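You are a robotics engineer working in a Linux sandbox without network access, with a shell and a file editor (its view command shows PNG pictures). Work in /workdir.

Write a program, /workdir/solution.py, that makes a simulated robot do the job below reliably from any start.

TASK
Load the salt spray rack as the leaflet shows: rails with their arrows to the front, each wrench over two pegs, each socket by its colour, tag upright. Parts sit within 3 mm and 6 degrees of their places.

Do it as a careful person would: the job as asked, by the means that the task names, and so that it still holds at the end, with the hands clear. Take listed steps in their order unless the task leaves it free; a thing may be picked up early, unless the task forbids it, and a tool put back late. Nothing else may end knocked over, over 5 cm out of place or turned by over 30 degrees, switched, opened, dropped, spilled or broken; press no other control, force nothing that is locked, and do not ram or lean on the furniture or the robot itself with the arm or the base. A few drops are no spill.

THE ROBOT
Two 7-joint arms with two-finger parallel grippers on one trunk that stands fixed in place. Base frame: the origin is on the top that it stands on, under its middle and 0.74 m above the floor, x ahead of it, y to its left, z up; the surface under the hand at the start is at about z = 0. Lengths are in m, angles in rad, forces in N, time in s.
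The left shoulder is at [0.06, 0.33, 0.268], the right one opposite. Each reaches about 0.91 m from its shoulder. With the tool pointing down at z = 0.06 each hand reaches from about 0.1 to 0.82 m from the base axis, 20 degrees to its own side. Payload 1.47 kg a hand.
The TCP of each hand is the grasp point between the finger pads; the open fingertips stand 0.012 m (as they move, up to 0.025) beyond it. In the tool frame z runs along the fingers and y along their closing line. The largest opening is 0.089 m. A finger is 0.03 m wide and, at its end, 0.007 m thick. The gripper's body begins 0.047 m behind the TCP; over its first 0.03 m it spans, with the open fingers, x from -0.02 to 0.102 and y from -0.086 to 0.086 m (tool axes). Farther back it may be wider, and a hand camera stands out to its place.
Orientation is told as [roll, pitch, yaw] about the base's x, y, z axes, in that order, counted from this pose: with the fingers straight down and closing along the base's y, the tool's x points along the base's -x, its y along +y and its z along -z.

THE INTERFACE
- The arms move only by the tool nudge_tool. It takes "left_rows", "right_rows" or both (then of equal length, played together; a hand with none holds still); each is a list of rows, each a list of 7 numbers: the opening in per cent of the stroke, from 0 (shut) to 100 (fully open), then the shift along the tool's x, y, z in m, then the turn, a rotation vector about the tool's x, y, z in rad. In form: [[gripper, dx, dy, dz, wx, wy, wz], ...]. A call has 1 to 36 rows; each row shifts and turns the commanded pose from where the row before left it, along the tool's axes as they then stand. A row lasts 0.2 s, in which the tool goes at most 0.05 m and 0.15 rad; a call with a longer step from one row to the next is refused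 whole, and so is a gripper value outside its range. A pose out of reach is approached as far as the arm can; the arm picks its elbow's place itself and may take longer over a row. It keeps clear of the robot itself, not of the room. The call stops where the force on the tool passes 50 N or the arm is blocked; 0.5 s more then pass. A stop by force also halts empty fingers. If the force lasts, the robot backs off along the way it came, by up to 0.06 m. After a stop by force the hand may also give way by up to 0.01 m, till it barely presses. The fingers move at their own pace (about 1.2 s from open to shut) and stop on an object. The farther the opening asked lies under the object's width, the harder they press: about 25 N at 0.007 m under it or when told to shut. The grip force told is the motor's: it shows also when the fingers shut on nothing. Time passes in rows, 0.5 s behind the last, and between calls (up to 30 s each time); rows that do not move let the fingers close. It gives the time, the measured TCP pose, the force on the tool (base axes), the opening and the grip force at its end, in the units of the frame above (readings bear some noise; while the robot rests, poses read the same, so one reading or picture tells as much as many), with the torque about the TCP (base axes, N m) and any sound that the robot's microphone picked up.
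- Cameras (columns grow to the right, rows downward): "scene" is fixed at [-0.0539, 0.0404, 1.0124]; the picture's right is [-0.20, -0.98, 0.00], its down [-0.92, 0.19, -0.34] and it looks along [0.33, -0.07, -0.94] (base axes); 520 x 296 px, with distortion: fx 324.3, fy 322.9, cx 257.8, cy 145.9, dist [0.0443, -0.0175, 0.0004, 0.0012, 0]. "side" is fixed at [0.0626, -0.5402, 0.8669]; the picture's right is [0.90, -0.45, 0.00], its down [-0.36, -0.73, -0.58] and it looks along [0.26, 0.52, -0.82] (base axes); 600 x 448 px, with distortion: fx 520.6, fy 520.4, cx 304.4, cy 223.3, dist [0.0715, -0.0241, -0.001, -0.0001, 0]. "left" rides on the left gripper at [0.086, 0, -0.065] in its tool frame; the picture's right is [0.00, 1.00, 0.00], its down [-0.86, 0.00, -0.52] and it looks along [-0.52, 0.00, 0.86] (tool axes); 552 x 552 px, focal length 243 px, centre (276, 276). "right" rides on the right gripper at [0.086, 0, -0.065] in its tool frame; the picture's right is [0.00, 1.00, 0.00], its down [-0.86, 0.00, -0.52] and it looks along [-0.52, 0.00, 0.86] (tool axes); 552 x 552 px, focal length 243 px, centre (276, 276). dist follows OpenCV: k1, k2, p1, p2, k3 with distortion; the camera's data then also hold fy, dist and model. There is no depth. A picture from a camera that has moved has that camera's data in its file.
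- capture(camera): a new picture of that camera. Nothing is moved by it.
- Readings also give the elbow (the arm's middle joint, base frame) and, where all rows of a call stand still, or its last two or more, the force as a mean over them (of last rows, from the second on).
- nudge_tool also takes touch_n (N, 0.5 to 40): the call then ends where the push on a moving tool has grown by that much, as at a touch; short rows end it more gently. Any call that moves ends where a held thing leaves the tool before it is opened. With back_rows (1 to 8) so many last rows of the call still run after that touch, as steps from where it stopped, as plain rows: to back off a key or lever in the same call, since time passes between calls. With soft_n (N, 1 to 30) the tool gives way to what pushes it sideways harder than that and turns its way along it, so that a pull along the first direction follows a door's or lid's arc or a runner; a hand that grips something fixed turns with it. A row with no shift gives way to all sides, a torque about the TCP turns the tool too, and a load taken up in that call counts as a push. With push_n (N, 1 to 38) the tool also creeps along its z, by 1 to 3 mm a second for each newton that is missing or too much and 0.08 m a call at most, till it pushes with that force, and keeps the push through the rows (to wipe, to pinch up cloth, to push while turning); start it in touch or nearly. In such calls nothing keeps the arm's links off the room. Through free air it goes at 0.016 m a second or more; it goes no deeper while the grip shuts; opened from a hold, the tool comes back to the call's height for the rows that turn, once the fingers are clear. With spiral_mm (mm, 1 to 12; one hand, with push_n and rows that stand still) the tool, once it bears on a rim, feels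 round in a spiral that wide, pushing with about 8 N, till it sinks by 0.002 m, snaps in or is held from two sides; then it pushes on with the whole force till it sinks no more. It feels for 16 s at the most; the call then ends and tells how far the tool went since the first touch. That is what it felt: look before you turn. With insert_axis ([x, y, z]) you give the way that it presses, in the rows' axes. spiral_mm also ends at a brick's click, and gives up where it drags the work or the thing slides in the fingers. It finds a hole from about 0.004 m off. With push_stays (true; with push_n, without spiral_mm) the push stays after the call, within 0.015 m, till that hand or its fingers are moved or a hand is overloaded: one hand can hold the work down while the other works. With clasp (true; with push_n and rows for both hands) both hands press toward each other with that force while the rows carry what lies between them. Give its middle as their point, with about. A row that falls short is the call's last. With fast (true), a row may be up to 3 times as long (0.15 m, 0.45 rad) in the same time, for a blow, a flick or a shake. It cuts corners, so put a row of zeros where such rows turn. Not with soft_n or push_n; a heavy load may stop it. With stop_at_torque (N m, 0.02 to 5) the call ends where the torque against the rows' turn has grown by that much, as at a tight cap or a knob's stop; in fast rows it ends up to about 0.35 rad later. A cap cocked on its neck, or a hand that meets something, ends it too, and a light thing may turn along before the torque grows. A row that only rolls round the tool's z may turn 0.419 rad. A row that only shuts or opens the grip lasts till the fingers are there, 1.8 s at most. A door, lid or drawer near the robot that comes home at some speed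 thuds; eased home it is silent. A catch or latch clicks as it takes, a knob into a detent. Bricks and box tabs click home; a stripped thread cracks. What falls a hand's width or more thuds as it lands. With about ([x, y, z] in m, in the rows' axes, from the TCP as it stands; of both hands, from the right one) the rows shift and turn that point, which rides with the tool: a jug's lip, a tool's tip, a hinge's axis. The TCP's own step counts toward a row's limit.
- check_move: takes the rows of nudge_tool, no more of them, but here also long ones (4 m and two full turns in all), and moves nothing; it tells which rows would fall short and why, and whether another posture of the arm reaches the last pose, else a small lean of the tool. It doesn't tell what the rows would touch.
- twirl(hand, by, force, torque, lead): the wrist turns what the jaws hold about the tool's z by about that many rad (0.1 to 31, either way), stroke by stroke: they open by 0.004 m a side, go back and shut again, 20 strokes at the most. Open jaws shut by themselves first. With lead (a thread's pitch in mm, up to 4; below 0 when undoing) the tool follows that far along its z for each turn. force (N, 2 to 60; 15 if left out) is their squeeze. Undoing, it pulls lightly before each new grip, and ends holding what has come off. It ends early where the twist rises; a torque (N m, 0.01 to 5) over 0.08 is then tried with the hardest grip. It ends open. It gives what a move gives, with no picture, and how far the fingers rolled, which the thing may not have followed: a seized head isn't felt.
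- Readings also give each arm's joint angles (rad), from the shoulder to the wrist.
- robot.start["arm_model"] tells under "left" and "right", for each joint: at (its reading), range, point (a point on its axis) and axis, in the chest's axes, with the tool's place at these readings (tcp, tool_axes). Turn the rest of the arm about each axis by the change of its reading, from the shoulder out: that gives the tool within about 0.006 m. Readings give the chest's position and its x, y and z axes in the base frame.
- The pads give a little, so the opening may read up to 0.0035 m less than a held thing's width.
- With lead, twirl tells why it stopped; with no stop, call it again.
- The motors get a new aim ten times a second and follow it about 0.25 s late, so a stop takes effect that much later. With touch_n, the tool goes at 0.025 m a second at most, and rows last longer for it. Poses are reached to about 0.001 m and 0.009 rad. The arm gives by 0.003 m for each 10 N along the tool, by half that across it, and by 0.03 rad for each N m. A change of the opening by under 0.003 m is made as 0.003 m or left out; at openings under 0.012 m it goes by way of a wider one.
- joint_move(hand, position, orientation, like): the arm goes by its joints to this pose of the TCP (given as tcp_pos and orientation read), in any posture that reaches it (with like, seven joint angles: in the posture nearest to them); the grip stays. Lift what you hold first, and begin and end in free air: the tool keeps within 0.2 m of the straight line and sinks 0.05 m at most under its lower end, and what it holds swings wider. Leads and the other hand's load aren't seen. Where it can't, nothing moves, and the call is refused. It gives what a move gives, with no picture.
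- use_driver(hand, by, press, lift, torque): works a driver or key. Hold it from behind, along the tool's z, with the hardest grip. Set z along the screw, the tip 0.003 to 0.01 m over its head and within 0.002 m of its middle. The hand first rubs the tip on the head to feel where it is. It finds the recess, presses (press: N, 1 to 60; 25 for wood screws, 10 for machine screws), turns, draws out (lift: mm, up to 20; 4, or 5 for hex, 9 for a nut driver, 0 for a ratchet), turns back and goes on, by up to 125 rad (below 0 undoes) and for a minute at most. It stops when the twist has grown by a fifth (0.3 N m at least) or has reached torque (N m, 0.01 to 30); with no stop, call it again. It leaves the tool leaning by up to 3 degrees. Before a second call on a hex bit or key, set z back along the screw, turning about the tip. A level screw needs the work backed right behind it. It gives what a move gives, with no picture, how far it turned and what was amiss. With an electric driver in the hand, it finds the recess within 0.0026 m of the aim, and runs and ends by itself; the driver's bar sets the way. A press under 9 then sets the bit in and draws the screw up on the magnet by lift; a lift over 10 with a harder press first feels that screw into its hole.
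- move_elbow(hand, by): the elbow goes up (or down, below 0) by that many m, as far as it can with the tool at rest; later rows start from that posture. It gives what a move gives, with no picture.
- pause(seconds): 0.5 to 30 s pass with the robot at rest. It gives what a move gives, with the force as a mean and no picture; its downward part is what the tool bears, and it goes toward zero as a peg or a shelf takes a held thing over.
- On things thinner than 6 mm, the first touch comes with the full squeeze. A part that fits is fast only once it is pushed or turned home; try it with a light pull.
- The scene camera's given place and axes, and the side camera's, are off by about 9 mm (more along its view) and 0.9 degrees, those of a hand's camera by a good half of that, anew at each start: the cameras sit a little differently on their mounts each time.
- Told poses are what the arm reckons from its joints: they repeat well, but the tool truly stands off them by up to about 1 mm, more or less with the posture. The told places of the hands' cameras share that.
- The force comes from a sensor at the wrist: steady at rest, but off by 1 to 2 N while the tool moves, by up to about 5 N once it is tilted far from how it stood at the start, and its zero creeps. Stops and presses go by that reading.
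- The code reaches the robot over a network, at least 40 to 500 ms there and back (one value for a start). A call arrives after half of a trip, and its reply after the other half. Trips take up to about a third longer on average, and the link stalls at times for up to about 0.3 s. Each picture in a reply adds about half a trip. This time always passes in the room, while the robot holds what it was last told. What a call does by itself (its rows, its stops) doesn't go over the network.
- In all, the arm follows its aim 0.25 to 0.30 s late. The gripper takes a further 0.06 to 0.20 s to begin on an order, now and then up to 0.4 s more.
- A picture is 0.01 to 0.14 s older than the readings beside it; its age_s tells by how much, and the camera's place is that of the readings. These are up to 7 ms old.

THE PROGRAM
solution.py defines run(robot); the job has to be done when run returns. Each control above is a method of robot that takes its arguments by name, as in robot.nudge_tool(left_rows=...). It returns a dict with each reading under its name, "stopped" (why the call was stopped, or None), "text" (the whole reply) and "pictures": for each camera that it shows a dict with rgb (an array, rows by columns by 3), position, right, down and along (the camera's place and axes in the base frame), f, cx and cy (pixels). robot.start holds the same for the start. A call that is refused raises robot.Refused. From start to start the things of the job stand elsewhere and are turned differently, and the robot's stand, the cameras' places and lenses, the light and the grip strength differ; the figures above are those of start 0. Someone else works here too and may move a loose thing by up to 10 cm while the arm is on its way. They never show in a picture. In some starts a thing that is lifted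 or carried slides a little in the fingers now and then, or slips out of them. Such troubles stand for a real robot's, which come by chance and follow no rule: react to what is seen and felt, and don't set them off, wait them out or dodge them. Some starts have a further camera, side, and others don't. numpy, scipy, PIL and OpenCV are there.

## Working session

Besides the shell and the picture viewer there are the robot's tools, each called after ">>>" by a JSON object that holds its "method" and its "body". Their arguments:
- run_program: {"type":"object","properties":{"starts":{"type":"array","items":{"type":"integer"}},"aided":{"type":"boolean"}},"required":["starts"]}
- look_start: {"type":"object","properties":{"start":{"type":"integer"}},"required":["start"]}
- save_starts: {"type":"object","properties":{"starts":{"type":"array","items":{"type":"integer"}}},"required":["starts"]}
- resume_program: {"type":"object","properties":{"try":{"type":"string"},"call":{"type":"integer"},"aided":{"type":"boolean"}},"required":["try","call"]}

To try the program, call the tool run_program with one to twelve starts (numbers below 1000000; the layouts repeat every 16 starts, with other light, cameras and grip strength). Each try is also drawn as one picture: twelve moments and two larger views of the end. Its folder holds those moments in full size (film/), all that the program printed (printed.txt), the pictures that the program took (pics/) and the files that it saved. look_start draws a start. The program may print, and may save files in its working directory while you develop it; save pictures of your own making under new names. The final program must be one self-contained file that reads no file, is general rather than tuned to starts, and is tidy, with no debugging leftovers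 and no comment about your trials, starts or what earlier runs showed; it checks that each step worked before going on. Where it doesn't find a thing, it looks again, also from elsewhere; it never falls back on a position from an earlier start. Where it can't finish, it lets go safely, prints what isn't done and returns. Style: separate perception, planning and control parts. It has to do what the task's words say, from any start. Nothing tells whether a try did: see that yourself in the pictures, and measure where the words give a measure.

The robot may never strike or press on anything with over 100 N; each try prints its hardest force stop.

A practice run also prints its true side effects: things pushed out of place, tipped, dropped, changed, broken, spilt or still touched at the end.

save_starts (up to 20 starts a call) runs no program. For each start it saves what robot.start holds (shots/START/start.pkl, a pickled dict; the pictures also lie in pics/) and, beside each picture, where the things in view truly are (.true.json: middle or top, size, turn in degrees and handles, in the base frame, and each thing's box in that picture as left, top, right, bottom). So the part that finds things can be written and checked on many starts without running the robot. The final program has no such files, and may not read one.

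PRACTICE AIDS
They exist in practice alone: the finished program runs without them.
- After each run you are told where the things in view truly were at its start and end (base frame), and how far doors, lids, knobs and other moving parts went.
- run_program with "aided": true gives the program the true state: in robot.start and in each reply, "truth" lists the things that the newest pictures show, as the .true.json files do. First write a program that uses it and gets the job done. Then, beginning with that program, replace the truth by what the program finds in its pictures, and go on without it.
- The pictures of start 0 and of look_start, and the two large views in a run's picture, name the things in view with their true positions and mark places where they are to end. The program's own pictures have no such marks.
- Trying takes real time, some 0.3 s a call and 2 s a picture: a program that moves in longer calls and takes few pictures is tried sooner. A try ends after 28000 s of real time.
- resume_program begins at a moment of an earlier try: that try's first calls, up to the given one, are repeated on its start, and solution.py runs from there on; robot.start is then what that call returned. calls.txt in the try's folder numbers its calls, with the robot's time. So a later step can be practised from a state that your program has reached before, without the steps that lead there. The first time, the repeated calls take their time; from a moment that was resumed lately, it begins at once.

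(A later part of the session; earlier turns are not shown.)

```bash
cd /workdir && cat src/40_scene.py src/50_plan.py
```

```text
# ======================================================================================
# Perception 3: the scene
# ======================================================================================

TABLE = np.array([(-0.12, -0.68), (0.8, 0.65)])
ROBOT = Body(robot_shape(), pose())
NOWHERE = pose((0, 0, -10))
FOUND, GONE = 0.36, 0.24                # the credit that shows a thing to be at a place, or not to be there
RESTING, SEATED, FALLEN = slack_of(4, 0.3, 0.4, 5), slack_of(1.5, 0.5, 0.3, 2), slack_of(4, 6, 3, 6)
VIVID = ('blue', 'gold', 'orange')      # paints that no other one is taken for
WIDE, NEAR = (10, 6, 4, 2.5, 2), (4, 2.5, 2)


def credit(body, views, blockers=()):
    edges, colours = likeness(body, views, blockers)
    return edges * min(1, colours / 0.6)


def overlap(a, b):
    """Whether two bodies take up the same room."""
    if np.linalg.norm(a.middle - b.middle) > a.shape.radius + b.shape.radius:
        return False
    return any(np.mean(one.shape.clearance(apply(inverse(one.pose), other.skin[::5])) < 0.5 * MM) > 0.4
               for one, other in ((a, b), (b, a)))


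def borne(body, others):
    """Whether the body rests on something: it neither floats nor has sunk into the table."""
    points = np.vstack([apply(body.pose, body.shape.corners), body.skin])
    gaps = (other.shape.clearance(apply(inverse(other.pose), points)).min() for other in others
            if np.linalg.norm(other.middle - body.middle) < other.shape.radius + body.shape.radius)
    return points[:, 2].min() > -2.5 * MM and min([points[:, 2].min(), *gaps]) < 4 * MM


def around(point, reach):
    return np.clip([point[:2] - reach, point[:2] + reach], *TABLE)


@dataclass
class Find:
    """A place where a thing of that kind may be, and the slack that its way of resting leaves it."""
    credit: float
    pose: np.ndarray
    kind: Kind
    slack: np.ndarray

    @property
    def body(self):
        return Body(self.kind.shape, self.pose)


class Thing(Body):
    """A loose thing where it was last seen. It is lost until found, and once that place shows empty."""

    def __init__(self, kind):
        super().__init__(kind.shape, raised(NOWHERE, kind.stand))
        self.kind, self.lost, self.fallen, self.slack = kind, True, False, RESTING
        self.home = self.pose           # where it was last seen at rest
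        self.mates = []                 # the things that go along with it

    def mates_at(self, place):
        return [Body(mate.shape, place @ inverse(self.pose) @ mate.pose) for mate in self.mates]

    def move(self, place):
        for mate, body in zip(self.mates, self.mates_at(place)):
            mate.pose = body.pose
        self.pose, self.home, self.lost = place, place, False

    def match(self, place, views, slack, reaches, blockers, axes=None):
        """The credit and the pose of its best fit to the views near that place."""
        body = fit(Body(self.shape, place), views, slack, reaches, blockers, axes, self.mates_at(place))
        return credit(body, views, [*blockers, *self.mates_at(body.pose)]), body.pose

    def finds(self, mosaic, ways, slacks, blockers=()):
        """Its fits at the most likely places of the mosaic, where it rests in one of the (pose, period) ways."""
        def may_be(body):
            return (ROBOT.shape.clearance(body.skin[::5]).min() > -4 * MM
                    and likeness(body, mosaic.views, blockers)[1] > 0.2)

        places = [entry for rest, period in ways for entry in mosaic.places(self.shape, rest, period, 8)]
        places = sorted(places, key=lambda entry: -entry[0])[:20]
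        least = 0.6 * places[0][0] * (len(ways) == 1)
        places = [place for score, place in places if score > least and may_be(Body(self.shape, place))]
        reaches = np.geomspace(2.8 * mosaic.cell / MM, 2.5, 4)
        return [Find(*self.match(place, mosaic.views, slack, reaches, blockers), self.kind, slack)
                for place, slack in itertools.product(places, slacks)]

    def fallen_finds(self, mosaic, known):
        """The same for any way of resting. The best fits are shaken, in case they have caught on wrong edges."""
        def sound(finds):
            finds = [replace(find, credit=find.credit * (0.9 if find.slack is FALLEN else 1)) for find in finds
                     if borne(find.body, [*known, *self.mates_at(find.pose)])]
            return sorted(finds, key=lambda find: -find.credit)

        def shaken(find, change):
            frame = pose(find.body.middle)
            start = frame @ stepped(chance.normal(0, 0.6 * find.slack)) @ inverse(frame) @ find.pose @ change
            return Find(*self.match(start, mosaic.views, find.slack, NEAR, known), self.kind, find.slack)

        kind, chance = self.kind, np.random.default_rng(0)
        rests = [flat_pose(0, 0, kind.stand), *kind.rests(np.array([0, PLATE, 28, 42]) * MM)]
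        ways = [(rest, kind.period if rest[2, 2] ** 2 > 0.99 else 2 * np.pi) for rest in rests]
        finds = sound(self.finds(mosaic, ways, [RESTING, FALLEN], known))
        changes = list(itertools.islice(itertools.cycle(kind.lookalikes(True)), 16))
        for slack in (RESTING, FALLEN):
            best = [find for find in finds if find.slack is slack][:2 * all(find.credit < 0.7 for find in finds)]
            finds += sound(shaken(find, change) for find, change in itertools.product(best, changes))
        return finds

    def read_features(self, views, blockers):
        """Settles which it has of the poses that look nearly alike."""
        if len(changes := self.kind.lookalikes(self.fallen)) > 1:
            fits = [self.match(self.pose @ change, views, self.slack, NEAR, blockers) for change in changes]
            self.move(max(fits, key=lambda entry: entry[0])[1])


class Hold:
    """A part in the hand. The camera rides with it, so its picture stays the same unless it slides."""
    STILL = np.array([0.01 * MM, MM, 0.01 * MM, 0.02 * DEG, 0.002 * DEG, 0.2 * DEG])     # along the tool's axes
    SLIDING = np.array([MM, 0.5 * MM, 3 * MM, 0.02 * DEG, 1.5 * DEG, 0.2 * DEG])

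    def __init__(self, part, view):
        self.part, self.gap = part, view.gap
        self.shape, self.pose = as_seen(part, view), inverse(view.tool) @ part.pose

    def update(self, view):
        """Brings the part's pose in the tool's frame up to date, and tells whether the view shows the part."""
        def fitted(drop, slack, reaches):
            body = fit(Body(self.shape, raised(view.tool @ self.pose, -drop)), [view], slack, reaches, (), view.tool)
            match = Match(body, view, 2)
            return match.support() / match.weight.sum() if match.size else 0, inverse(view.tool) @ body.pose

        still = fitted(0, self.STILL, NEAR)
        slid = max((fitted(drop * MM, self.SLIDING, WIDE[1:]) for drop in (0, 4, 8)), key=lambda entry: entry[0])
        support, self.pose = slid if slid[0] > still[0] + 0.15 else still
        self.part.pose = view.tool @ self.pose
        return support > 0.33

    def tool_for(self, place):
        return place @ inverse(self.pose)


class Scene:
    def __init__(self):
        self.rack, self.tag_holder = Thing(RACK), Thing(TAG_HOLDER)
        self.parts = [Thing(step.kind) for step in STEPS]
        self.furniture = [Thing(kind) for kind in FURNITURE]
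        self.of_kind(TAG)[0].mates = [self.tag_holder]

    def of_kind(self, kind):
        return [part for part in self.parts if part.kind is kind]

    def others(self, *left_out):
        things = (self.rack, self.tag_holder, *self.furniture, *self.parts)
        return [ROBOT, *(thing for thing in things if thing.pose[2, 3] > -1 and thing not in left_out)]

    def find_rack(self, views):
        """Finds the rack before the cameras are calibrated, and calibrates them roughly on it."""
        for _, place in Mosaic(views, TABLE, 6 * MM).places(RACK.shape, pose(), RACK.period, 2):
            body = Body(RACK.shape, place)
            calibrate([body], views, (16, 12, 8, 5, 3))
            if credit(body, views) > FOUND:
                return self.rack.move(body.pose)
            for view in views:
                view.camera.correction = pose()

    def search(self, things, views, area=TABLE, fallen=False):
        """Searches the area for lost things: as they are laid out or, if fallen, resting in any way."""
        @cache
        def mosaic_of(cell, colour):
            masked = [body for body in known if colour is None or colour in body.shape.paint]
            return Mosaic([view.without(masked) for view in views], area, cell)

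        known = self.others(*things, *(mate for thing in things for mate in thing.mates))
        known = [body for body in known if body is ROBOT or body is self.tag_holder or not body.lost]
        finds = []
        for kind, thing in {thing.kind: thing for thing in things}.items():
            vivid = fallen and kind.shape.colour in VIVID
            mosaic = mosaic_of(6 * MM if kind.shape.radius > 0.11 else 2.5 * MM, kind.shape.colour if vivid else None)
            if fallen and kind.grips:
                likely = [(self.goal(step), SEATED) for step in STEPS if step.kind is kind and not self.rack.lost]
                likely += [(other.home, RESTING) for other in things if other.kind is kind]
                finds += [Find(*thing.match(place, views, slack, NEAR, known), kind, RESTING) for place, slack in likely]
                finds += thing.fallen_finds(mosaic, known)
            else:
                finds += thing.finds(mosaic, [(flat_pose(0, 0, kind.stand), kind.period)], [RESTING])
        for find in sorted(finds, key=lambda find: -find.credit):
            thing = next((thing for thing in things if thing.lost and thing.kind is find.kind), None)
            if thing and find.credit > FOUND and not any(overlap(find.body, other) for other in known):
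                thing.move(find.pose)
                thing.fallen, thing.slack = fallen, find.slack
                thing.read_features(views, known)
                known.append(thing)

    def check(self, thing, views, slack=None, least=FOUND):
        """Refines a thing's pose from views that show it, or finds that it is lost."""
        blockers = self.others(thing, *thing.mates)
        for reaches in (NEAR, WIDE):
            score, place = thing.match(thing.pose, views, thing.slack if slack is None else slack, reaches, blockers)
            if score > (0.5 if reaches is NEAR else least):
                return thing.move(place)
        thing.lost = True

    def check_rack(self, view):
        """Places the rack as this one view has it, which takes out the arm's error in its present posture."""
        self.rack.move(flat_pose(*self.rack.pose[:2, 3], 0, yaw_of(self.rack.pose)))
        self.check(self.rack, [view], slack_of(3, 0.1, 0.3, 2), GONE)

    def check_seat(self, part, views):
        """Checks a part that should be in its place, also against the chance that it has stuck higher up."""
        blockers = self.others(part)
        self.check(part, views, SEATED)
        stuck, _ = part.match(raised(part.pose, 5 * MM), views, FALLEN, WIDE, blockers)
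        part.lost |= stuck > credit(part, views, blockers) + 0.06

    def review(self, views):
        """Checks the loose parts that the views show well: they may have been moved or knocked over."""
        for part in self.loose_parts():
            blockers = self.others(part, *part.mates)
            showing = [view for view in views if view.shows(part.skin[::4], blockers).mean() > 0.8]
            if showing and credit(part, showing, blockers) < FOUND:
                self.check(part, showing, least=GONE if len(showing) == 1 else FOUND)

    def loose_parts(self):
        return [part for part in self.parts if not part.lost and part not in self.rack.mates]

    def goal(self, step):
        """Where a step's part belongs. The funnel goes by the tube, which has some play in its ring."""
        goal = self.rack.pose @ step.place
        if step.kind is FUNNEL:
            tube = self.of_kind(TUBE)[0]
            goal[:2, 3] = apply(tube.pose, (0, 0, 68 * MM))[:2]
        return goal

    def sits(self, part, step):
        """Whether the part is in the step's place, well within the 3 mm and 6 degrees allowed."""
        if part.lost or part.kind is not step.kind:
            return False
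        error = inverse(self.rack.pose @ step.place) @ part.pose
        twist = part.kind.period and np.abs(wrap(yaw_of(error) - part.kind.turns)).min()
        return (np.linalg.norm(apply(error, part.shape.middle) - part.shape.middle) < 2.7 * MM
                and max(twist, angle_between(error[:3, 2], Z)) < 5 * DEG)

    def steps_left(self):
        """The steps that are not done. The parts of the others now go along with the rack."""
        self.rack.mates = [part for part in self.parts if any(self.sits(part, step) for step in STEPS)]
        return [step for step in STEPS if not any(self.sits(part, step) for part in self.rack.mates)]


# ======================================================================================
# Planning: arm postures, grasps and routes
# ======================================================================================

HOVER = 0.08                            # the hand looks from this far over a grasp, and arrives there
TIGHT, FAR = 1.1 * MM, 0.04             # the least room that the hand needs, and the most that counts


class Reach:
    """What one arm can do. Its twist is the roll of the wrist: 0 with the camera on the far side."""

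    def __init__(self, side):
        self.sign = 1 if side == 'left' else -1
        self.shoulder = np.array([0.06, 0.33 * self.sign, 0.268])
        self.barred = []                # poses that the robot has told to be beyond it

    def polar(self, point):
        x, y = point[:2] - self.shoulder[:2]
        return np.hypot(x, y), np.arctan2(y, x)

    def point(self, radius, azimuth, height):
        return np.array([*self.shoulder[:2] + radius * np.array([np.cos(azimuth), np.sin(azimuth)]), height])

    def posture(self, tool):
        """The wrist's azimuth, its twist, and the tool's lean in the axes of its yaw."""
        lean = unit(np.cross(-Z, tool[:3, 2])) * angle_between(-Z, tool[:3, 2])
        yaw = yaw_of(turn(-lean) @ tool[:3, :3] @ DOWN)
        _, azimuth = self.polar(apply(tool, (0, 0, -0.247)))
        return azimuth, wrap(yaw - azimuth - np.pi), turn((0, 0, -yaw)) @ lean

    def tool(self, position, azimuth, twist, lean=(0, 0, 0)):
        yaw = azimuth + np.pi + twist
        return tool_pose(position, yaw, turn((0, 0, yaw)) @ lean)

    def strain(self, tool):
        """The cost of the posture at that pose, which grows toward the arm's limits."""
        azimuth, twist, _ = self.posture(tool)
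        outward = np.array([np.cos(azimuth), np.sin(azimuth), 0])
        wrist = apply(tool, (0, 0, -0.247)) - 0.076 * unit(outward - (outward @ tool[:3, 2]) * tool[:3, 2])
        span = np.linalg.norm(wrist - self.shoulder)
        forearm = np.linspace(self.shoulder, apply(tool, (0, 0, -0.247)), 12)[:, :2]
        margins = np.array([(span - 0.165) / 0.02, (0.632 - span) / 0.04, (2.85 - abs(twist)) / 0.6,
                            (2.3 - abs(azimuth)) / 0.3, ((wrist - self.shoulder) @ outward - 0.09) / 0.04,
                            (np.linalg.norm(forearm - MAST, axis=1).min() - 0.12) / 0.05,
                            (np.linalg.norm(forearm - self.shoulder[:2] * (1, -1), axis=1).min() - 0.19) / 0.08])
        if margins.min() < 0 or any(distance(tool, other) < 0.02 and angle_of(inverse(tool) @ other) < 0.2
                                    for other in self.barred):
            return np.inf
        return 0.05 * abs(twist) + 2 * (np.clip(1 - margins, 0, 1) ** 2).sum()

    def arc(self, a, b):
        """Poses on the way from a to b: round the shoulder, and twisting within the wrist's range."""
        ends = [np.hstack([*self.polar(tool[:3, 3]), tool[2, 3], *self.posture(tool)]) for tool in (a, b)]
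        radius, azimuth, height, wrist_azimuth, twist, *lean = ends[1] - ends[0]
        length = np.linalg.norm([radius, azimuth * max(ends[0][0], ends[1][0]), height])
        count = int(max(length / 0.042, np.hypot(wrist_azimuth + twist, np.linalg.norm(lean)) / 0.135)) + 1
        return [self.tool(self.point(*mix[:3]), mix[3], mix[4], mix[5:]) for mix in np.linspace(*ends, count + 1)[1:]]


def cloud_of(points):
    return np.ascontiguousarray(points.T, np.float32)


def room(cloud, frame, boxes):
    """The least distance from the boxes, set in a frame, to the points in the cloud's columns."""
    frame, boxes = np.float32(inverse(frame)), np.float32(boxes)[..., None]
    local = frame[:3, :3] @ cloud + frame[:3, 3:]
    local = local.compress(((local > boxes.min((0, 1)) - FAR) & (local < boxes.max((0, 1)) + FAR)).all(0), axis=1)
    outside = np.maximum(np.maximum(boxes[:, 0] - local, local - boxes[:, 1]), 0)
    return float(np.einsum('bkp,bkp->bp', outside, outside).min(initial=FAR ** 2)) ** 0.5


def lowest(frame, boxes):
    return frame[2, 3] + (boxes * frame[2, :3]).min(1).sum(1).min()


@dataclass(eq=False)
class Grasp:
    tool: np.ndarray                    # in the part's frame
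    width: float
    gap: float                          # the opening with which the fingers come and go
    cost: float


@cache
def grasps_of(kind):
    grasps, skin = [], cloud_of(kind.shape.skin[::2])
    for grip, sign, pitch in itertools.product(kind.grips, (1, -1), np.arange(0, 360, 15) * DEG):
        y, width = sign * np.array(grip.axis, float), grip.width * MM
        z = turn(y * pitch) @ -Z
        centred = pose(np.multiply(grip.middle, MM), np.c_[np.cross(y, z), y, z])
        for (rank, depth), offset in itertools.product(enumerate(grip.depths), grip.offsets):
            tool = centred @ pose((offset * MM, 0, depth * MM - fingertip(width)))
            if room(skin, tool, hand_boxes(width + 6 * MM)) > 2 * MM:
                cost = grip.cost + 0.8 * rank + abs(offset) / 10
                grasps += [Grasp(tool, width, max(width + spare * MM, 13 * MM), cost + extra)
                           for spare, extra in ((13, 0), (6.5, 0.8))]
    return grasps


def awkwardness(tools):
    """The cost of each pose's lean; most of all, the fingers should close along a level line."""
    lean, slant = np.arccos(np.clip(-tools[..., 2, 2], -1, 1)), np.abs(tools[..., 2, 1])
    return np.where((lean < 63 * DEG) & (slant < 0.6), 3 * lean ** 2 + 10 * slant ** 2, np.inf)


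@dataclass(eq=False)
class Move:
    """A part picked up and put down by one arm."""
    reach: Reach
    part: Thing
    grasp: Grasp
    goal: np.ndarray
    cost: float
    final: bool = True                  # or is it only set down, to be taken anew?

    @property
    def pick(self):
        return self.part.pose @ self.grasp.tool

    @property
    def place(self):
        return self.goal @ self.grasp.tool


class Planner:
    """Plans for the scene as it stands, but for the part that is to be moved."""

    def __init__(self, scene, part=None):
        self.part, self.rack = part, scene.rack
        self.cloud = cloud_of(np.vstack([body.skin for body in scene.others(part)]))
        self.costs = {}

    def cost(self, reach, tool, grasp):
        """The cost of coming down to that pose with the fingers open, and of closing them there."""
        key = (reach.sign, grasp.gap, *(tool[:3].ravel() * 4000 + 0.37).astype(int))
        if key not in self.costs:
            boxes = np.vstack([hand_boxes(grasp.gap), finger_boxes(grasp.width)[:2]])
            floor = lowest(tool, boxes)
            cost = reach.strain(tool) + reach.strain(raised(tool, HOVER)) if floor > TIGHT else np.inf
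            for height, wanted in ((0, 9 * MM), (HOVER / 2, 15 * MM), (HOVER, 20 * MM)):
                if cost < np.inf:
                    spare = min(room(self.cloud, raised(tool, height), boxes), floor + height)
                    cost += 5 * max(0, 1 - spare / wanted) ** 2 if spare > TIGHT else np.inf
            self.costs[key] = cost
        return self.costs[key]

    def best_move(self, start, goals, hands):
        """The cheapest move from a start to one of the (pose, cost) goals, by one of the (reach, pose, cost) hands."""
        if not goals:
            return None
        best, limit, grasps = None, np.inf, grasps_of(self.part.kind)
        tools, (ends, end_costs) = np.array([grasp.tool for grasp in grasps]), map(np.array, zip(*goals))
        bounds = ((awkwardness(start @ tools) + [grasp.cost for grasp in grasps])[:, None]
                  + awkwardness(ends @ tools[:, None]) + end_costs)
        for index, (reach, now, extra) in itertools.product(np.argsort(bounds.min(1)), hands):
            if bounds[index].min() >= limit:
                break
            grasp, pick = grasps[index], start @ tools[index]
            so_far = extra + self.cost(reach, pick, grasp) + 0.25 * angle_of(inverse(now) @ pick) ** 0.5
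            for end in np.argsort(bounds[index]):
                if (cost := so_far + bounds[index, end]) >= limit:
                    break
                place = ends[end] @ grasp.tool
                cost += self.cost(reach, place, grasp) + 0.1 * angle_of(inverse(pick) @ place)
                if cost < limit:
                    best, limit = Move(reach, self.part, grasp, ends[end], cost), cost
        return best

    def free_spots(self, count):
        """Places on the table, near the rack and the robot, with much room around them."""
        spots = np.array(list(itertools.product(np.arange(0.15, 0.5, 0.025), np.arange(-0.35, 0.5, 0.025))))
        spare = KDTree(self.cloud[:2].T).query(spots)[0] - self.part.shape.radius
        worth = np.minimum(spare, 0.06) - 0.06 * np.linalg.norm(spots - self.rack.pose[:2, 3], axis=1)
        chosen = []
        for index in np.argsort(-worth):
            if spare[index] > 0.015 and all(np.linalg.norm(spots[index] - other) > 0.15 for other in chosen):
                chosen.append(spots[index])
        return chosen[:count]

    def stops(self):
        """Poses in which the part can be set down for a while."""
        kind = self.part.kind
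        return [flat_pose(*spot, 0, yaw) @ rest for spot in self.free_spots(3) for rest in kind.rests([0])
                for yaw in np.arange(8 if kind.period or abs(rest[2, 2]) < 0.99 else 1) * np.pi / 4]

    def set_down(self, stops, hands):
        if move := self.best_move(self.part.pose, stops, hands):
            move.final = False
        return move

    def aside(self, hands):
        """A move that takes the part out of the way."""
        return self.set_down([(stop, angle_between(stop[:3, 2], Z)) for stop in self.stops()], hands)

    def plan(self, goal, hands):
        """The part's move to its goal or, if there is none, to a spot from where it can be taken on."""
        kind = self.part.kind
        goals = [(goal @ flat_pose(0, 0, 0, yaw), 0 if kind.as_shown(yaw) else 3) for yaw in kind.turns]
        if move := self.best_move(self.part.pose, goals, hands):
            return move
        for _ in range(2 if self.aside(hands) else 0):
            goals = [(stop, onward.cost) for stop in self.stops() if (onward := self.best_move(stop, goals, hands))]
            if move := self.set_down(goals, hands):
                return move

    def route(self, reach, start, end, gap, held=None):
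        """Poses from start to end that keep the hand, and the part that it holds, well clear of things."""
        def cost_of(tool):
            spare = room(self.cloud, tool, hand_boxes(gap))
            if held is not None:
                corners = self.part.shape.corners
                spare = min(spare, room(self.cloud, tool @ held, np.array([(corners.min(0), corners.max(0))])))
            return min(0.02 * reach.strain(tool), 10) + 0.02 + (1 - spare / FAR) ** 2 + 30 * (spare < 5 * MM)

        best, limit = None, np.inf
        for height, detour in itertools.product((0, 0.14, 0.17, 0.21, 0.26, 0.32), (False, True)):
            stations = [raised(tool, max(0, height - tool[2, 3])) for tool in (start, end)]
            if detour:
                azimuth = np.mean([reach.polar(tool[:3, 3])[1] for tool in stations])
                middle = reach.point(0.33, azimuth, max(tool[2, 3] for tool in stations))
                stations[1:1] = [reach.tool(middle, azimuth, *reach.posture(tool)[1:]) for tool in stations]
            path = [stations[0], *(tool for a, b in zip(stations, stations[1:]) for tool in reach.arc(a, b))]
            cost = 3 * height + detour
            for tool in path:
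                cost += cost_of(tool) if cost < limit else 0
            if cost < limit:
                best, limit = [*path, end], cost
        return best

    def vantage(self, reach, spot, height, twist):
        """A pose from where the hand's camera looks down on the spot, as near to the wish as is safe."""
        radius, azimuth = reach.polar(spot)
        for rise, back in itertools.product((0, 0.05, 0.1, 0.16), (0, 0.05, 0.1, -0.05)):
            tool = reach.tool(reach.point(np.clip(radius, 0.29, 0.6) - back, azimuth, height + rise), azimuth, twist)
            tool = shifted(tool, -0.035 * tool[:3, 0])
            if reach.strain(tool) < 2.5 and room(self.cloud, tool, hand_boxes(STROKE)) > 0.03:
                return tool


def next_move(scene, step, parts, hands):
    """The best move for one of the step's parts. Loose parts that are in the way are moved aside first."""
    def aside(body, margin):
        gaps = {other: body.shape.clearance(apply(inverse(body.pose), other.skin)).min()
                for other in scene.loose_parts() if other.kind is not step.kind}
        moves = (Planner(scene, other).aside(hands) for other in sorted(gaps, key=gaps.get) if gaps[other] < margin)
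        return next(filter(None, moves), None)

    goal = scene.goal(step)
    if move := aside(Body(step.kind.shape, goal), 2 * MM):
        return move
    moves = [move for part in parts if (move := Planner(scene, part).plan(goal, hands))]
    return min(moves, key=lambda move: move.cost + 10 * (not move.final)) if moves else aside(parts[0], 0.06)
```

```bash
cd /workdir && cat src/60_arm.py src/70_job.py
```

```text
# ======================================================================================
# Control 1: one arm
# ======================================================================================

class Trouble(Exception):
    """Something has not worked out; the step is to be tried anew."""


class Arm:
    def __init__(self, robot, side):
        self.robot, self.side, self.reach, self.camera = robot, side, Reach(side), Camera()
        self.opening = STROKE           # as asked; it is 0 while the hand holds a part
        self.read(robot.start)

    def read(self, reply, aim=None):
        """Takes the readings from a reply, and gives the reason why its call was stopped, if any.

        Rows go on from the pose that was last aimed at, which the measured one only comes near to.
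        """
        position, orientation, self.gap, self.joints = (
            reply[f'{self.side}_{name}'] for name in ('tcp_pos', 'orientation', 'finger_gap', 'joint angles'))
        self.tool = pose(position, Rotation.from_euler('xyz', orientation).as_matrix() @ DOWN)
        miss = np.inf if aim is None or reply.get('stopped') else distance(aim, self.tool)
        self.aim = between(aim, self.tool, 0.25 if miss < 1.7 * MM else 0.8) if miss < 8 * MM else self.tool
        return reply.get('stopped')

    @property
    def holds(self):
        return self.opening == 0 and self.gap > 1.2 * MM

    def row(self, here, there):
        step = inverse(here) @ there
        return [float(value) for value in (100 * min(self.opening / STROKE, 1), *step[:3, 3], *rotvec(step))]

    def nudge(self, stations, **guards):
        rows = [*map(self.row, [self.aim, *stations], stations)]
        reply = self.robot.nudge_tool(**{f'{self.side}_rows': rows}, **guards)
        return self.read(reply, None if 'push_n' in guards else stations[-1])

    def try_path(self, path, stride=0.045, **guards):
        """Moves the tool through the poses, and gives the reason if it was stopped on the way."""
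        stations = []
        for here, there in zip([self.aim, *path], path):
            count = int(max(distance(here, there) / stride, angle_of(inverse(here) @ there) / 0.135)) + 1
            stations += [between(here, there, (k + 1) / count) for k in range(count)]
        stations += [stations[-1]] * 2
        for first in range(0, len(stations), 36):
            stopped = self.nudge(stations[first:first + 36], **guards)
            if self.opening == 0 and not self.holds:
                raise Trouble(f'the part has slipped out of the {self.side} hand')
            if stopped:
                return stopped

    def feel_down(self):
        """Presses the held part down on the rim that it has met, and feels round until it goes in."""
        self.try_path([self.aim], push_n=8, spiral_mm=4, insert_axis=[*map(float, -self.aim[2, :3])])

    def follow(self, path, stride=0.045, **guards):
        if stopped := self.try_path(path, stride, **guards):
            raise Trouble(f'the {self.side} hand was stopped: {stopped}')

    def rise(self, height, stride):
        self.follow([raised(self.aim, height)], stride)

    def open_to(self, opening):
        self.opening = opening
        self.nudge([self.aim])

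    def can_follow(self, path):
        stations = [self.aim, *path[::len(path) // 30 + 1], path[-1]]
        try:
            reply = self.robot.check_move(**{f'{self.side}_rows': [*map(self.row, stations, stations[1:])]})
        except self.robot.Refused:
            return True
        return 'fall short' not in reply['text']

    @property
    def askew(self):
        """Whether the elbow has wandered far out of the upright plane through shoulder and hand."""
        return abs(self.joints[2]) > 0.9 or abs(self.joints[4]) > 0.9

    def straighten(self, position, twist):
        """Goes through free air to a pose with the tool upright, and puts the elbow up in its plane."""
        _, azimuth = self.reach.polar(position)
        like = [-self.reach.sign * azimuth, -0.4, 0, 2.1, 0, 1.45, self.reach.sign * twist]
        try:
            self.read(self.robot.joint_move(hand=self.side, position=[*map(float, position)], like=[*map(float, like)],
                                            orientation=[0, 0, float(wrap(azimuth + np.pi + twist))]))
        except self.robot.Refused:
            self.follow(self.reach.arc(self.aim, self.reach.tool(position, azimuth, twist)))

    def look(self):
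        picture = self.robot.capture(camera=self.side)['pictures'][self.side]
        return View(picture, self.camera, self.tool, self.gap)


# ======================================================================================
# Control 2: the job
# ======================================================================================

# Where each hand waits (x, y, z, twist), and from where it surveys the table (x, y, yaw in degrees).
PARKS = {'left': (0.30, 0.54, 0.35, -2.2), 'right': (0.32, -0.52, 0.36, 2.2)}
SURVEYS = {'left': ((0.36, -0.12, 15), (0.42, 0.16, 45), (0.38, 0.32, 90), (0.32, 0.40, 180), (0.28, 0.08, 180),
                    (0.13, 0.08, 150)),
           'right': ((0.38, -0.36, -80), (0.32, -0.28, 180))}
TRIES = 14


class Job:
    def __init__(self, robot):
        self.arms = [Arm(robot, 'left'), Arm(robot, 'right')]
        self.arm = self.arms[0]         # the one at work; the other one is parked
        self.scene = Scene()
        self.hold = None                # the part in its hand
        self.sought = set()             # the other parts that a step has already searched for
        self.chance = np.random.default_rng(0)

    # ---- getting about

    def travel(self, tool):
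        arm, hold = self.arm, self.hold
        planner = Planner(self.scene, hold and hold.part)
        arm.follow(planner.route(arm.reach, arm.aim, tool, max(arm.gap, arm.opening), hold and hold.pose))

    def park(self):
        *position, twist = PARKS[self.arm.side]
        self.travel(self.arm.reach.tool(position, self.arm.reach.polar(position)[1], twist))

    def use(self, arm):
        if arm is not self.arm:
            self.park()
            self.arm = arm

    def straighten(self):
        reach = self.arm.reach
        azimuth, twist, _ = reach.posture(self.arm.tool)
        azimuth, twist = reach.sign * np.clip(reach.sign * azimuth, -0.9, 0.3), np.clip(twist, -2, 2)
        position = reach.point(0.36, azimuth, 0.35)
        self.travel(reach.tool(position, azimuth, twist))
        self.arm.straighten(position, twist)

    # ---- looking

    def look_at(self, spot, heights, twists):
        views, planner = [], Planner(self.scene)
        for height, twist in zip(heights, twists):
            if (tool := planner.vantage(self.arm.reach, spot, height, twist)) is not None:
                self.travel(tool)
                views.append(self.arm.look())
        return views

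    def survey(self, arm, shift=(0, 0)):
        self.use(arm)
        arm.opening, views = STROKE, []
        for x, y, yaw in SURVEYS[arm.side]:
            self.travel(tool_pose((x + shift[0], y + shift[1], 0.31), yaw * DEG))
            views.append(arm.look())
        return views

    def begin(self):
        """Raises both hands, calibrates their cameras on the rack and finds all things."""
        left, right = self.arms
        for arm in (right, left):
            radius, azimuth = arm.reach.polar(arm.tool[:3, 3])
            arm.follow([pose(arm.reach.point(min(radius, 0.42), azimuth, 0.36), arm.tool)])
        right.straighten(np.array(PARKS['right'][:3]), PARKS['right'][3])
        left.straighten(np.array([0.36, 0.1, 0.36]), -2.2)
        scene = self.scene
        for shift in ((0, 0), (0.03, -0.03), (0, 0.04)):
            views = self.survey(left, shift)
            scene.find_rack(views)
            if scene.rack.lost:
                continue
            views += self.look_at(scene.rack.middle, (0.15, 0.19, 0.15), (1.75, 0, -1.9))
            views += self.survey(right, shift)
            views += self.look_at(scene.rack.middle, (0.15, 0.19, 0.15), (-1.9, 0, 1.75))
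            calibrate([scene.rack], views, (12, 8, 5, 3, 2, 2))
            if all(credit(scene.rack, [view]) > FOUND for view in views if view.shows(scene.rack.skin).mean() > 0.5):
                scene.search(scene.furniture, views)
                scene.search(scene.parts, views)
                return
        raise Trouble('the rack was not found')

    def find(self, thing):
        """Searches for a lost thing: around its last place first, and then all over the table."""
        def search(views, area):
            scene.review(views)
            scene.search([other for other in (scene.rack, *scene.parts) if other.lost], views, area, fallen=True)

        scene, shift = self.scene, self.chance.uniform(-0.025, 0.025, 3)
        if thing.pose[2, 3] > -1:
            spot = thing.middle
            if self.arm.reach.polar(spot)[0] > 0.62:
                self.use(min(self.arms, key=lambda arm: arm.reach.polar(spot)[0]))
            self.arm.opening = STROKE
            twist = np.copysign(1.9, self.arm.reach.posture(self.arm.tool)[1])
            if views := self.look_at(spot + shift, (0.18, 0.18, 0.18), (twist, 0, -twist)):
                search(views, around(spot, 0.22))
        if thing.lost:
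            arms = sorted(self.arms, key=lambda arm: arm is not self.arm)
            search([view for arm in arms for view in self.survey(arm, shift)], TABLE)
        if thing.lost:
            raise Trouble(f'the {thing.kind.name} was not found')

    # ---- one part

    def plan(self, step, parts):
        hands = [(arm.reach, arm.tool, 0.4 * (arm is not self.arm)) for arm in self.arms]
        if move := next_move(self.scene, step, parts, hands):
            return move
        for part in parts:
            part.lost = True
        raise Trouble(f'no way was found to take the {step.name} to its place')

    def feasible(self, move, planner):
        """Asks the robot whether its arm can go the whole way. If not, the pose in question is barred."""
        arm, grasp = self.arm, move.grasp
        pick, place = raised(move.pick, HOVER), raised(move.place, HOVER)
        for second_go in (False, True):
            if second_go or (arm.askew and distance(arm.tool, pick) > 0.02):
                self.straighten()
            there = [*planner.route(arm.reach, arm.aim, pick, grasp.gap), move.pick, move.pick]
            onward = [*planner.route(arm.reach, pick, place, grasp.width, inverse(grasp.tool)), move.place]
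            if arm.can_follow(there + onward):
                return True
        arm.reach.barred.append(move.place if arm.can_follow(there) else move.pick)
        return False

    def approach(self, step):
        """Brings a hand over the part to be moved next, and gives the move as planned on a look from there."""
        scene, seen = self.scene, None
        for _ in range(10):
            parts = [part for part in scene.of_kind(step.kind) if part not in scene.rack.mates]
            for thing in (scene.rack, *parts, *(part for part in scene.parts if (step, part) not in self.sought)):
                if thing.lost:
                    self.sought.add((step, thing))
                    self.find(thing)
                    return None
            move = self.plan(step, [seen] if seen in parts else parts)
            hover = raised(move.pick, HOVER)
            if move.part is seen and distance(self.arm.tool, hover) < 0.012 and angle_of(inverse(hover) @ self.arm.tool) < 0.3:
                return move
            self.use(next(arm for arm in self.arms if arm.reach is move.reach))
            seen = None
            if self.feasible(move, Planner(scene, move.part)):
                self.arm.opening = move.grasp.gap
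                self.travel(hover)
                view, seen = self.arm.look(), move.part
                scene.check(seen, [view])
                if not seen.lost:
                    seen.read_features([view], scene.others(seen))
                scene.review([view])
        raise Trouble(f'the {step.name} could not be approached')

    def pick(self, move):
        """Comes down on the part with a last look, takes it and lifts it."""
        arm, part, scene = self.arm, move.part, self.scene
        if abs(arm.opening - move.grasp.gap) > MM:
            arm.open_to(move.grasp.gap)
        expected = move.pick
        arm.follow([raised(expected, HOVER * 0.9), raised(expected, 0.03)], 0.005, touch_n=6)
        scene.check(part, [arm.look()])
        if part.lost or distance(move.pick, expected) > 5 * MM:
            raise Trouble(f'the {part.kind.name} is no longer where it was')
        pick = pose(move.pick[:3, 3], expected)
        arm.follow([raised(pick, 0.027), raised(pick, 5 * MM)], 0.005, touch_n=6)
        grazing = lowest(pick, finger_boxes(move.grasp.width)) < 2 * MM
        if arm.try_path([raised(pick, -4 * MM * grazing)], 0.0015, touch_n=4):
            arm.rise(0.5 * MM, 0.002)
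        arm.open_to(0)
        if arm.holds and -4 * MM < arm.gap - move.grasp.width < 2.5 * MM:
            view, closing = arm.look(), arm.tool[:3, 1]
            centred = shifted(part.pose, closing * (closing @ (arm.tool[:3, 3] - pick[:3, 3])))
            score, place = part.match(centred, [view], part.slack / 4, (3, 2), scene.others(part))
            if score > GONE:
                part.mates, part.pose = [], place
                self.hold = Hold(part, view)
                arm.rise(0.02, 0.007)
                return arm.rise(HOVER - 0.02, 0.025)
        arm.open_to(min(max(move.grasp.gap, arm.gap + 8 * MM), STROKE))
        part.lost = True
        raise Trouble(f'the fingers did not close on the {part.kind.name}')

    def line_up(self, move, step, height):
        """Brings the held part to that height over its goal, as the hand's camera sees the two."""
        arm, hold, scene = self.arm, self.hold, self.scene
        turned = inverse(scene.goal(step)) @ move.goal
        for _ in range(4):
            view = arm.look()
            if not hold.update(view):
                raise Trouble(f'the {hold.part.kind.name} is not as it was in the hand')
            if move.final:
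                scene.check_rack(view)
                if scene.rack.lost:
                    raise Trouble('the rack is no longer where it was')
                move.goal = scene.goal(step) @ turned
            ready = raised(hold.tool_for(move.goal), height)
            if distance(arm.tool, ready) < 3 * MM and angle_of(inverse(ready) @ arm.tool) < 2 * DEG:
                return
            arm.follow([raised(ready, max(0, arm.aim[2, 3] - ready[2, 3])), ready], 0.005, touch_n=6)

    def lower(self, tool, height):
        """Lowers the held part from that height until it bears, and gives how far over the pose that was."""
        self.arm.try_path([raised(tool, height), raised(tool, -4 * MM)], 0.0015, touch_n=4)
        return self.arm.tool[2, 3] - tool[2, 3]

    def put(self, move, step):
        """Sets the held part on its goal, and tells whether it went all the way down."""
        arm, hold = self.arm, self.hold
        depth = step.depth if move.final else 0
        self.travel(raised(hold.tool_for(move.goal), HOVER))
        for _ in range(3):
            self.line_up(move, step, depth + 7 * MM)
            seat = hold.tool_for(move.goal)
            if self.lower(seat, depth + 5 * MM) > 2.5 * MM and move.final:
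                arm.try_path([pose((*arm.aim[:2, 3], seat[2, 3]), seat)], 0.001, touch_n=7)
                if arm.tool[2, 3] - seat[2, 3] > depth - 3 * MM:
                    arm.feel_down()
            left = arm.tool[2, 3] - seat[2, 3]
            if left < depth - 3 * MM or not move.final:
                return left < 2.5 * MM
            arm.rise(depth + 7 * MM - left, 0.004)
        raise Trouble(f'the {step.name} did not go onto its place')

    def let_go(self, gap):
        """Opens the hand and lifts it off the part, which counts as lost until it is seen again."""
        arm, part = self.arm, self.hold.part
        part.pose, part.lost, self.hold = arm.tool @ self.hold.pose, True, None
        arm.open_to(gap)
        arm.rise(0.03, 0.008)
        arm.opening = STROKE
        arm.rise(HOVER - 0.03, 0.025)

    def confirm(self, move):
        """Looks whether the part has stayed where it was put."""
        arm, part, scene = self.arm, move.part, self.scene
        view = arm.look()
        part.pose, part.slack = move.goal, RESTING
        if move.final:
            scene.rack.mates.append(part)
            scene.check_rack(view)
        scene.check(part, [view], SEATED if move.final else RESTING)
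        if part.kind is RAIL and not part.lost:
            part.read_features([view], scene.others(part))

    def do(self, step):
        if move := self.approach(step):
            self.pick(move)
            down = self.put(move, step)
            self.let_go(move.grasp.gap)
            if down:
                self.confirm(move)

    def recover(self):
        """Puts a part that the hand still holds back where it came from, and lifts the hand clear."""
        arm, hold = self.arm, self.hold
        if hold:
            with suppress(Trouble):
                if arm.holds:
                    arm.rise(0.03, 0.007)
                    self.travel(raised(hold.tool_for(hold.part.home), HOVER))
                    arm.follow([raised(hold.tool_for(hold.part.home), 0.02)], 0.005, touch_n=6)
            with suppress(Trouble):
                if arm.holds:
                    self.lower(raised(arm.aim, -arm.aim[2, 3]), arm.aim[2, 3])
            with suppress(Trouble):
                self.let_go(hold.gap + 9 * MM)
        arm.try_path([raised(arm.aim, max(0.01, 0.14 - arm.aim[2, 3]))], 0.015)

    def inspect(self):
        """Looks the loaded rack over from three sides."""
        scene = self.scene
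        views = self.look_at(scene.rack.middle, (0.2, 0.2, 0.2), (1.9, 0, -1.9))
        scene.check(scene.rack, views)
        for part in scene.parts:
            scene.check_seat(part, views)
        for rail in scene.of_kind(RAIL):
            if not rail.lost:
                rail.read_features(views, scene.others(rail))

    def load(self):
        tries, inspected = dict.fromkeys(STEPS, 0), False
        while (steps := self.scene.steps_left()) or not inspected:
            try:
                if steps:
                    step, inspected = steps[0], False
                    tries[step] += 1
                    if tries[step] > TRIES:
                        return
                    self.do(step)
                else:
                    inspected = True
                    self.inspect()
            except Trouble as trouble:
                print(f'Trying again: {trouble}.')
                self.recover()


def run(robot):
    job = Job(robot)
    try:
        job.begin()
        job.load()
        job.park()
    except (Trouble, robot.Refused) as trouble:
        print(f'Stopped: {trouble}.')
        job.recover()
    steps = job.scene.steps_left()
    print('Not done: ' + ', '.join(step.name for step in steps) if steps else 'The rack is loaded.')
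```

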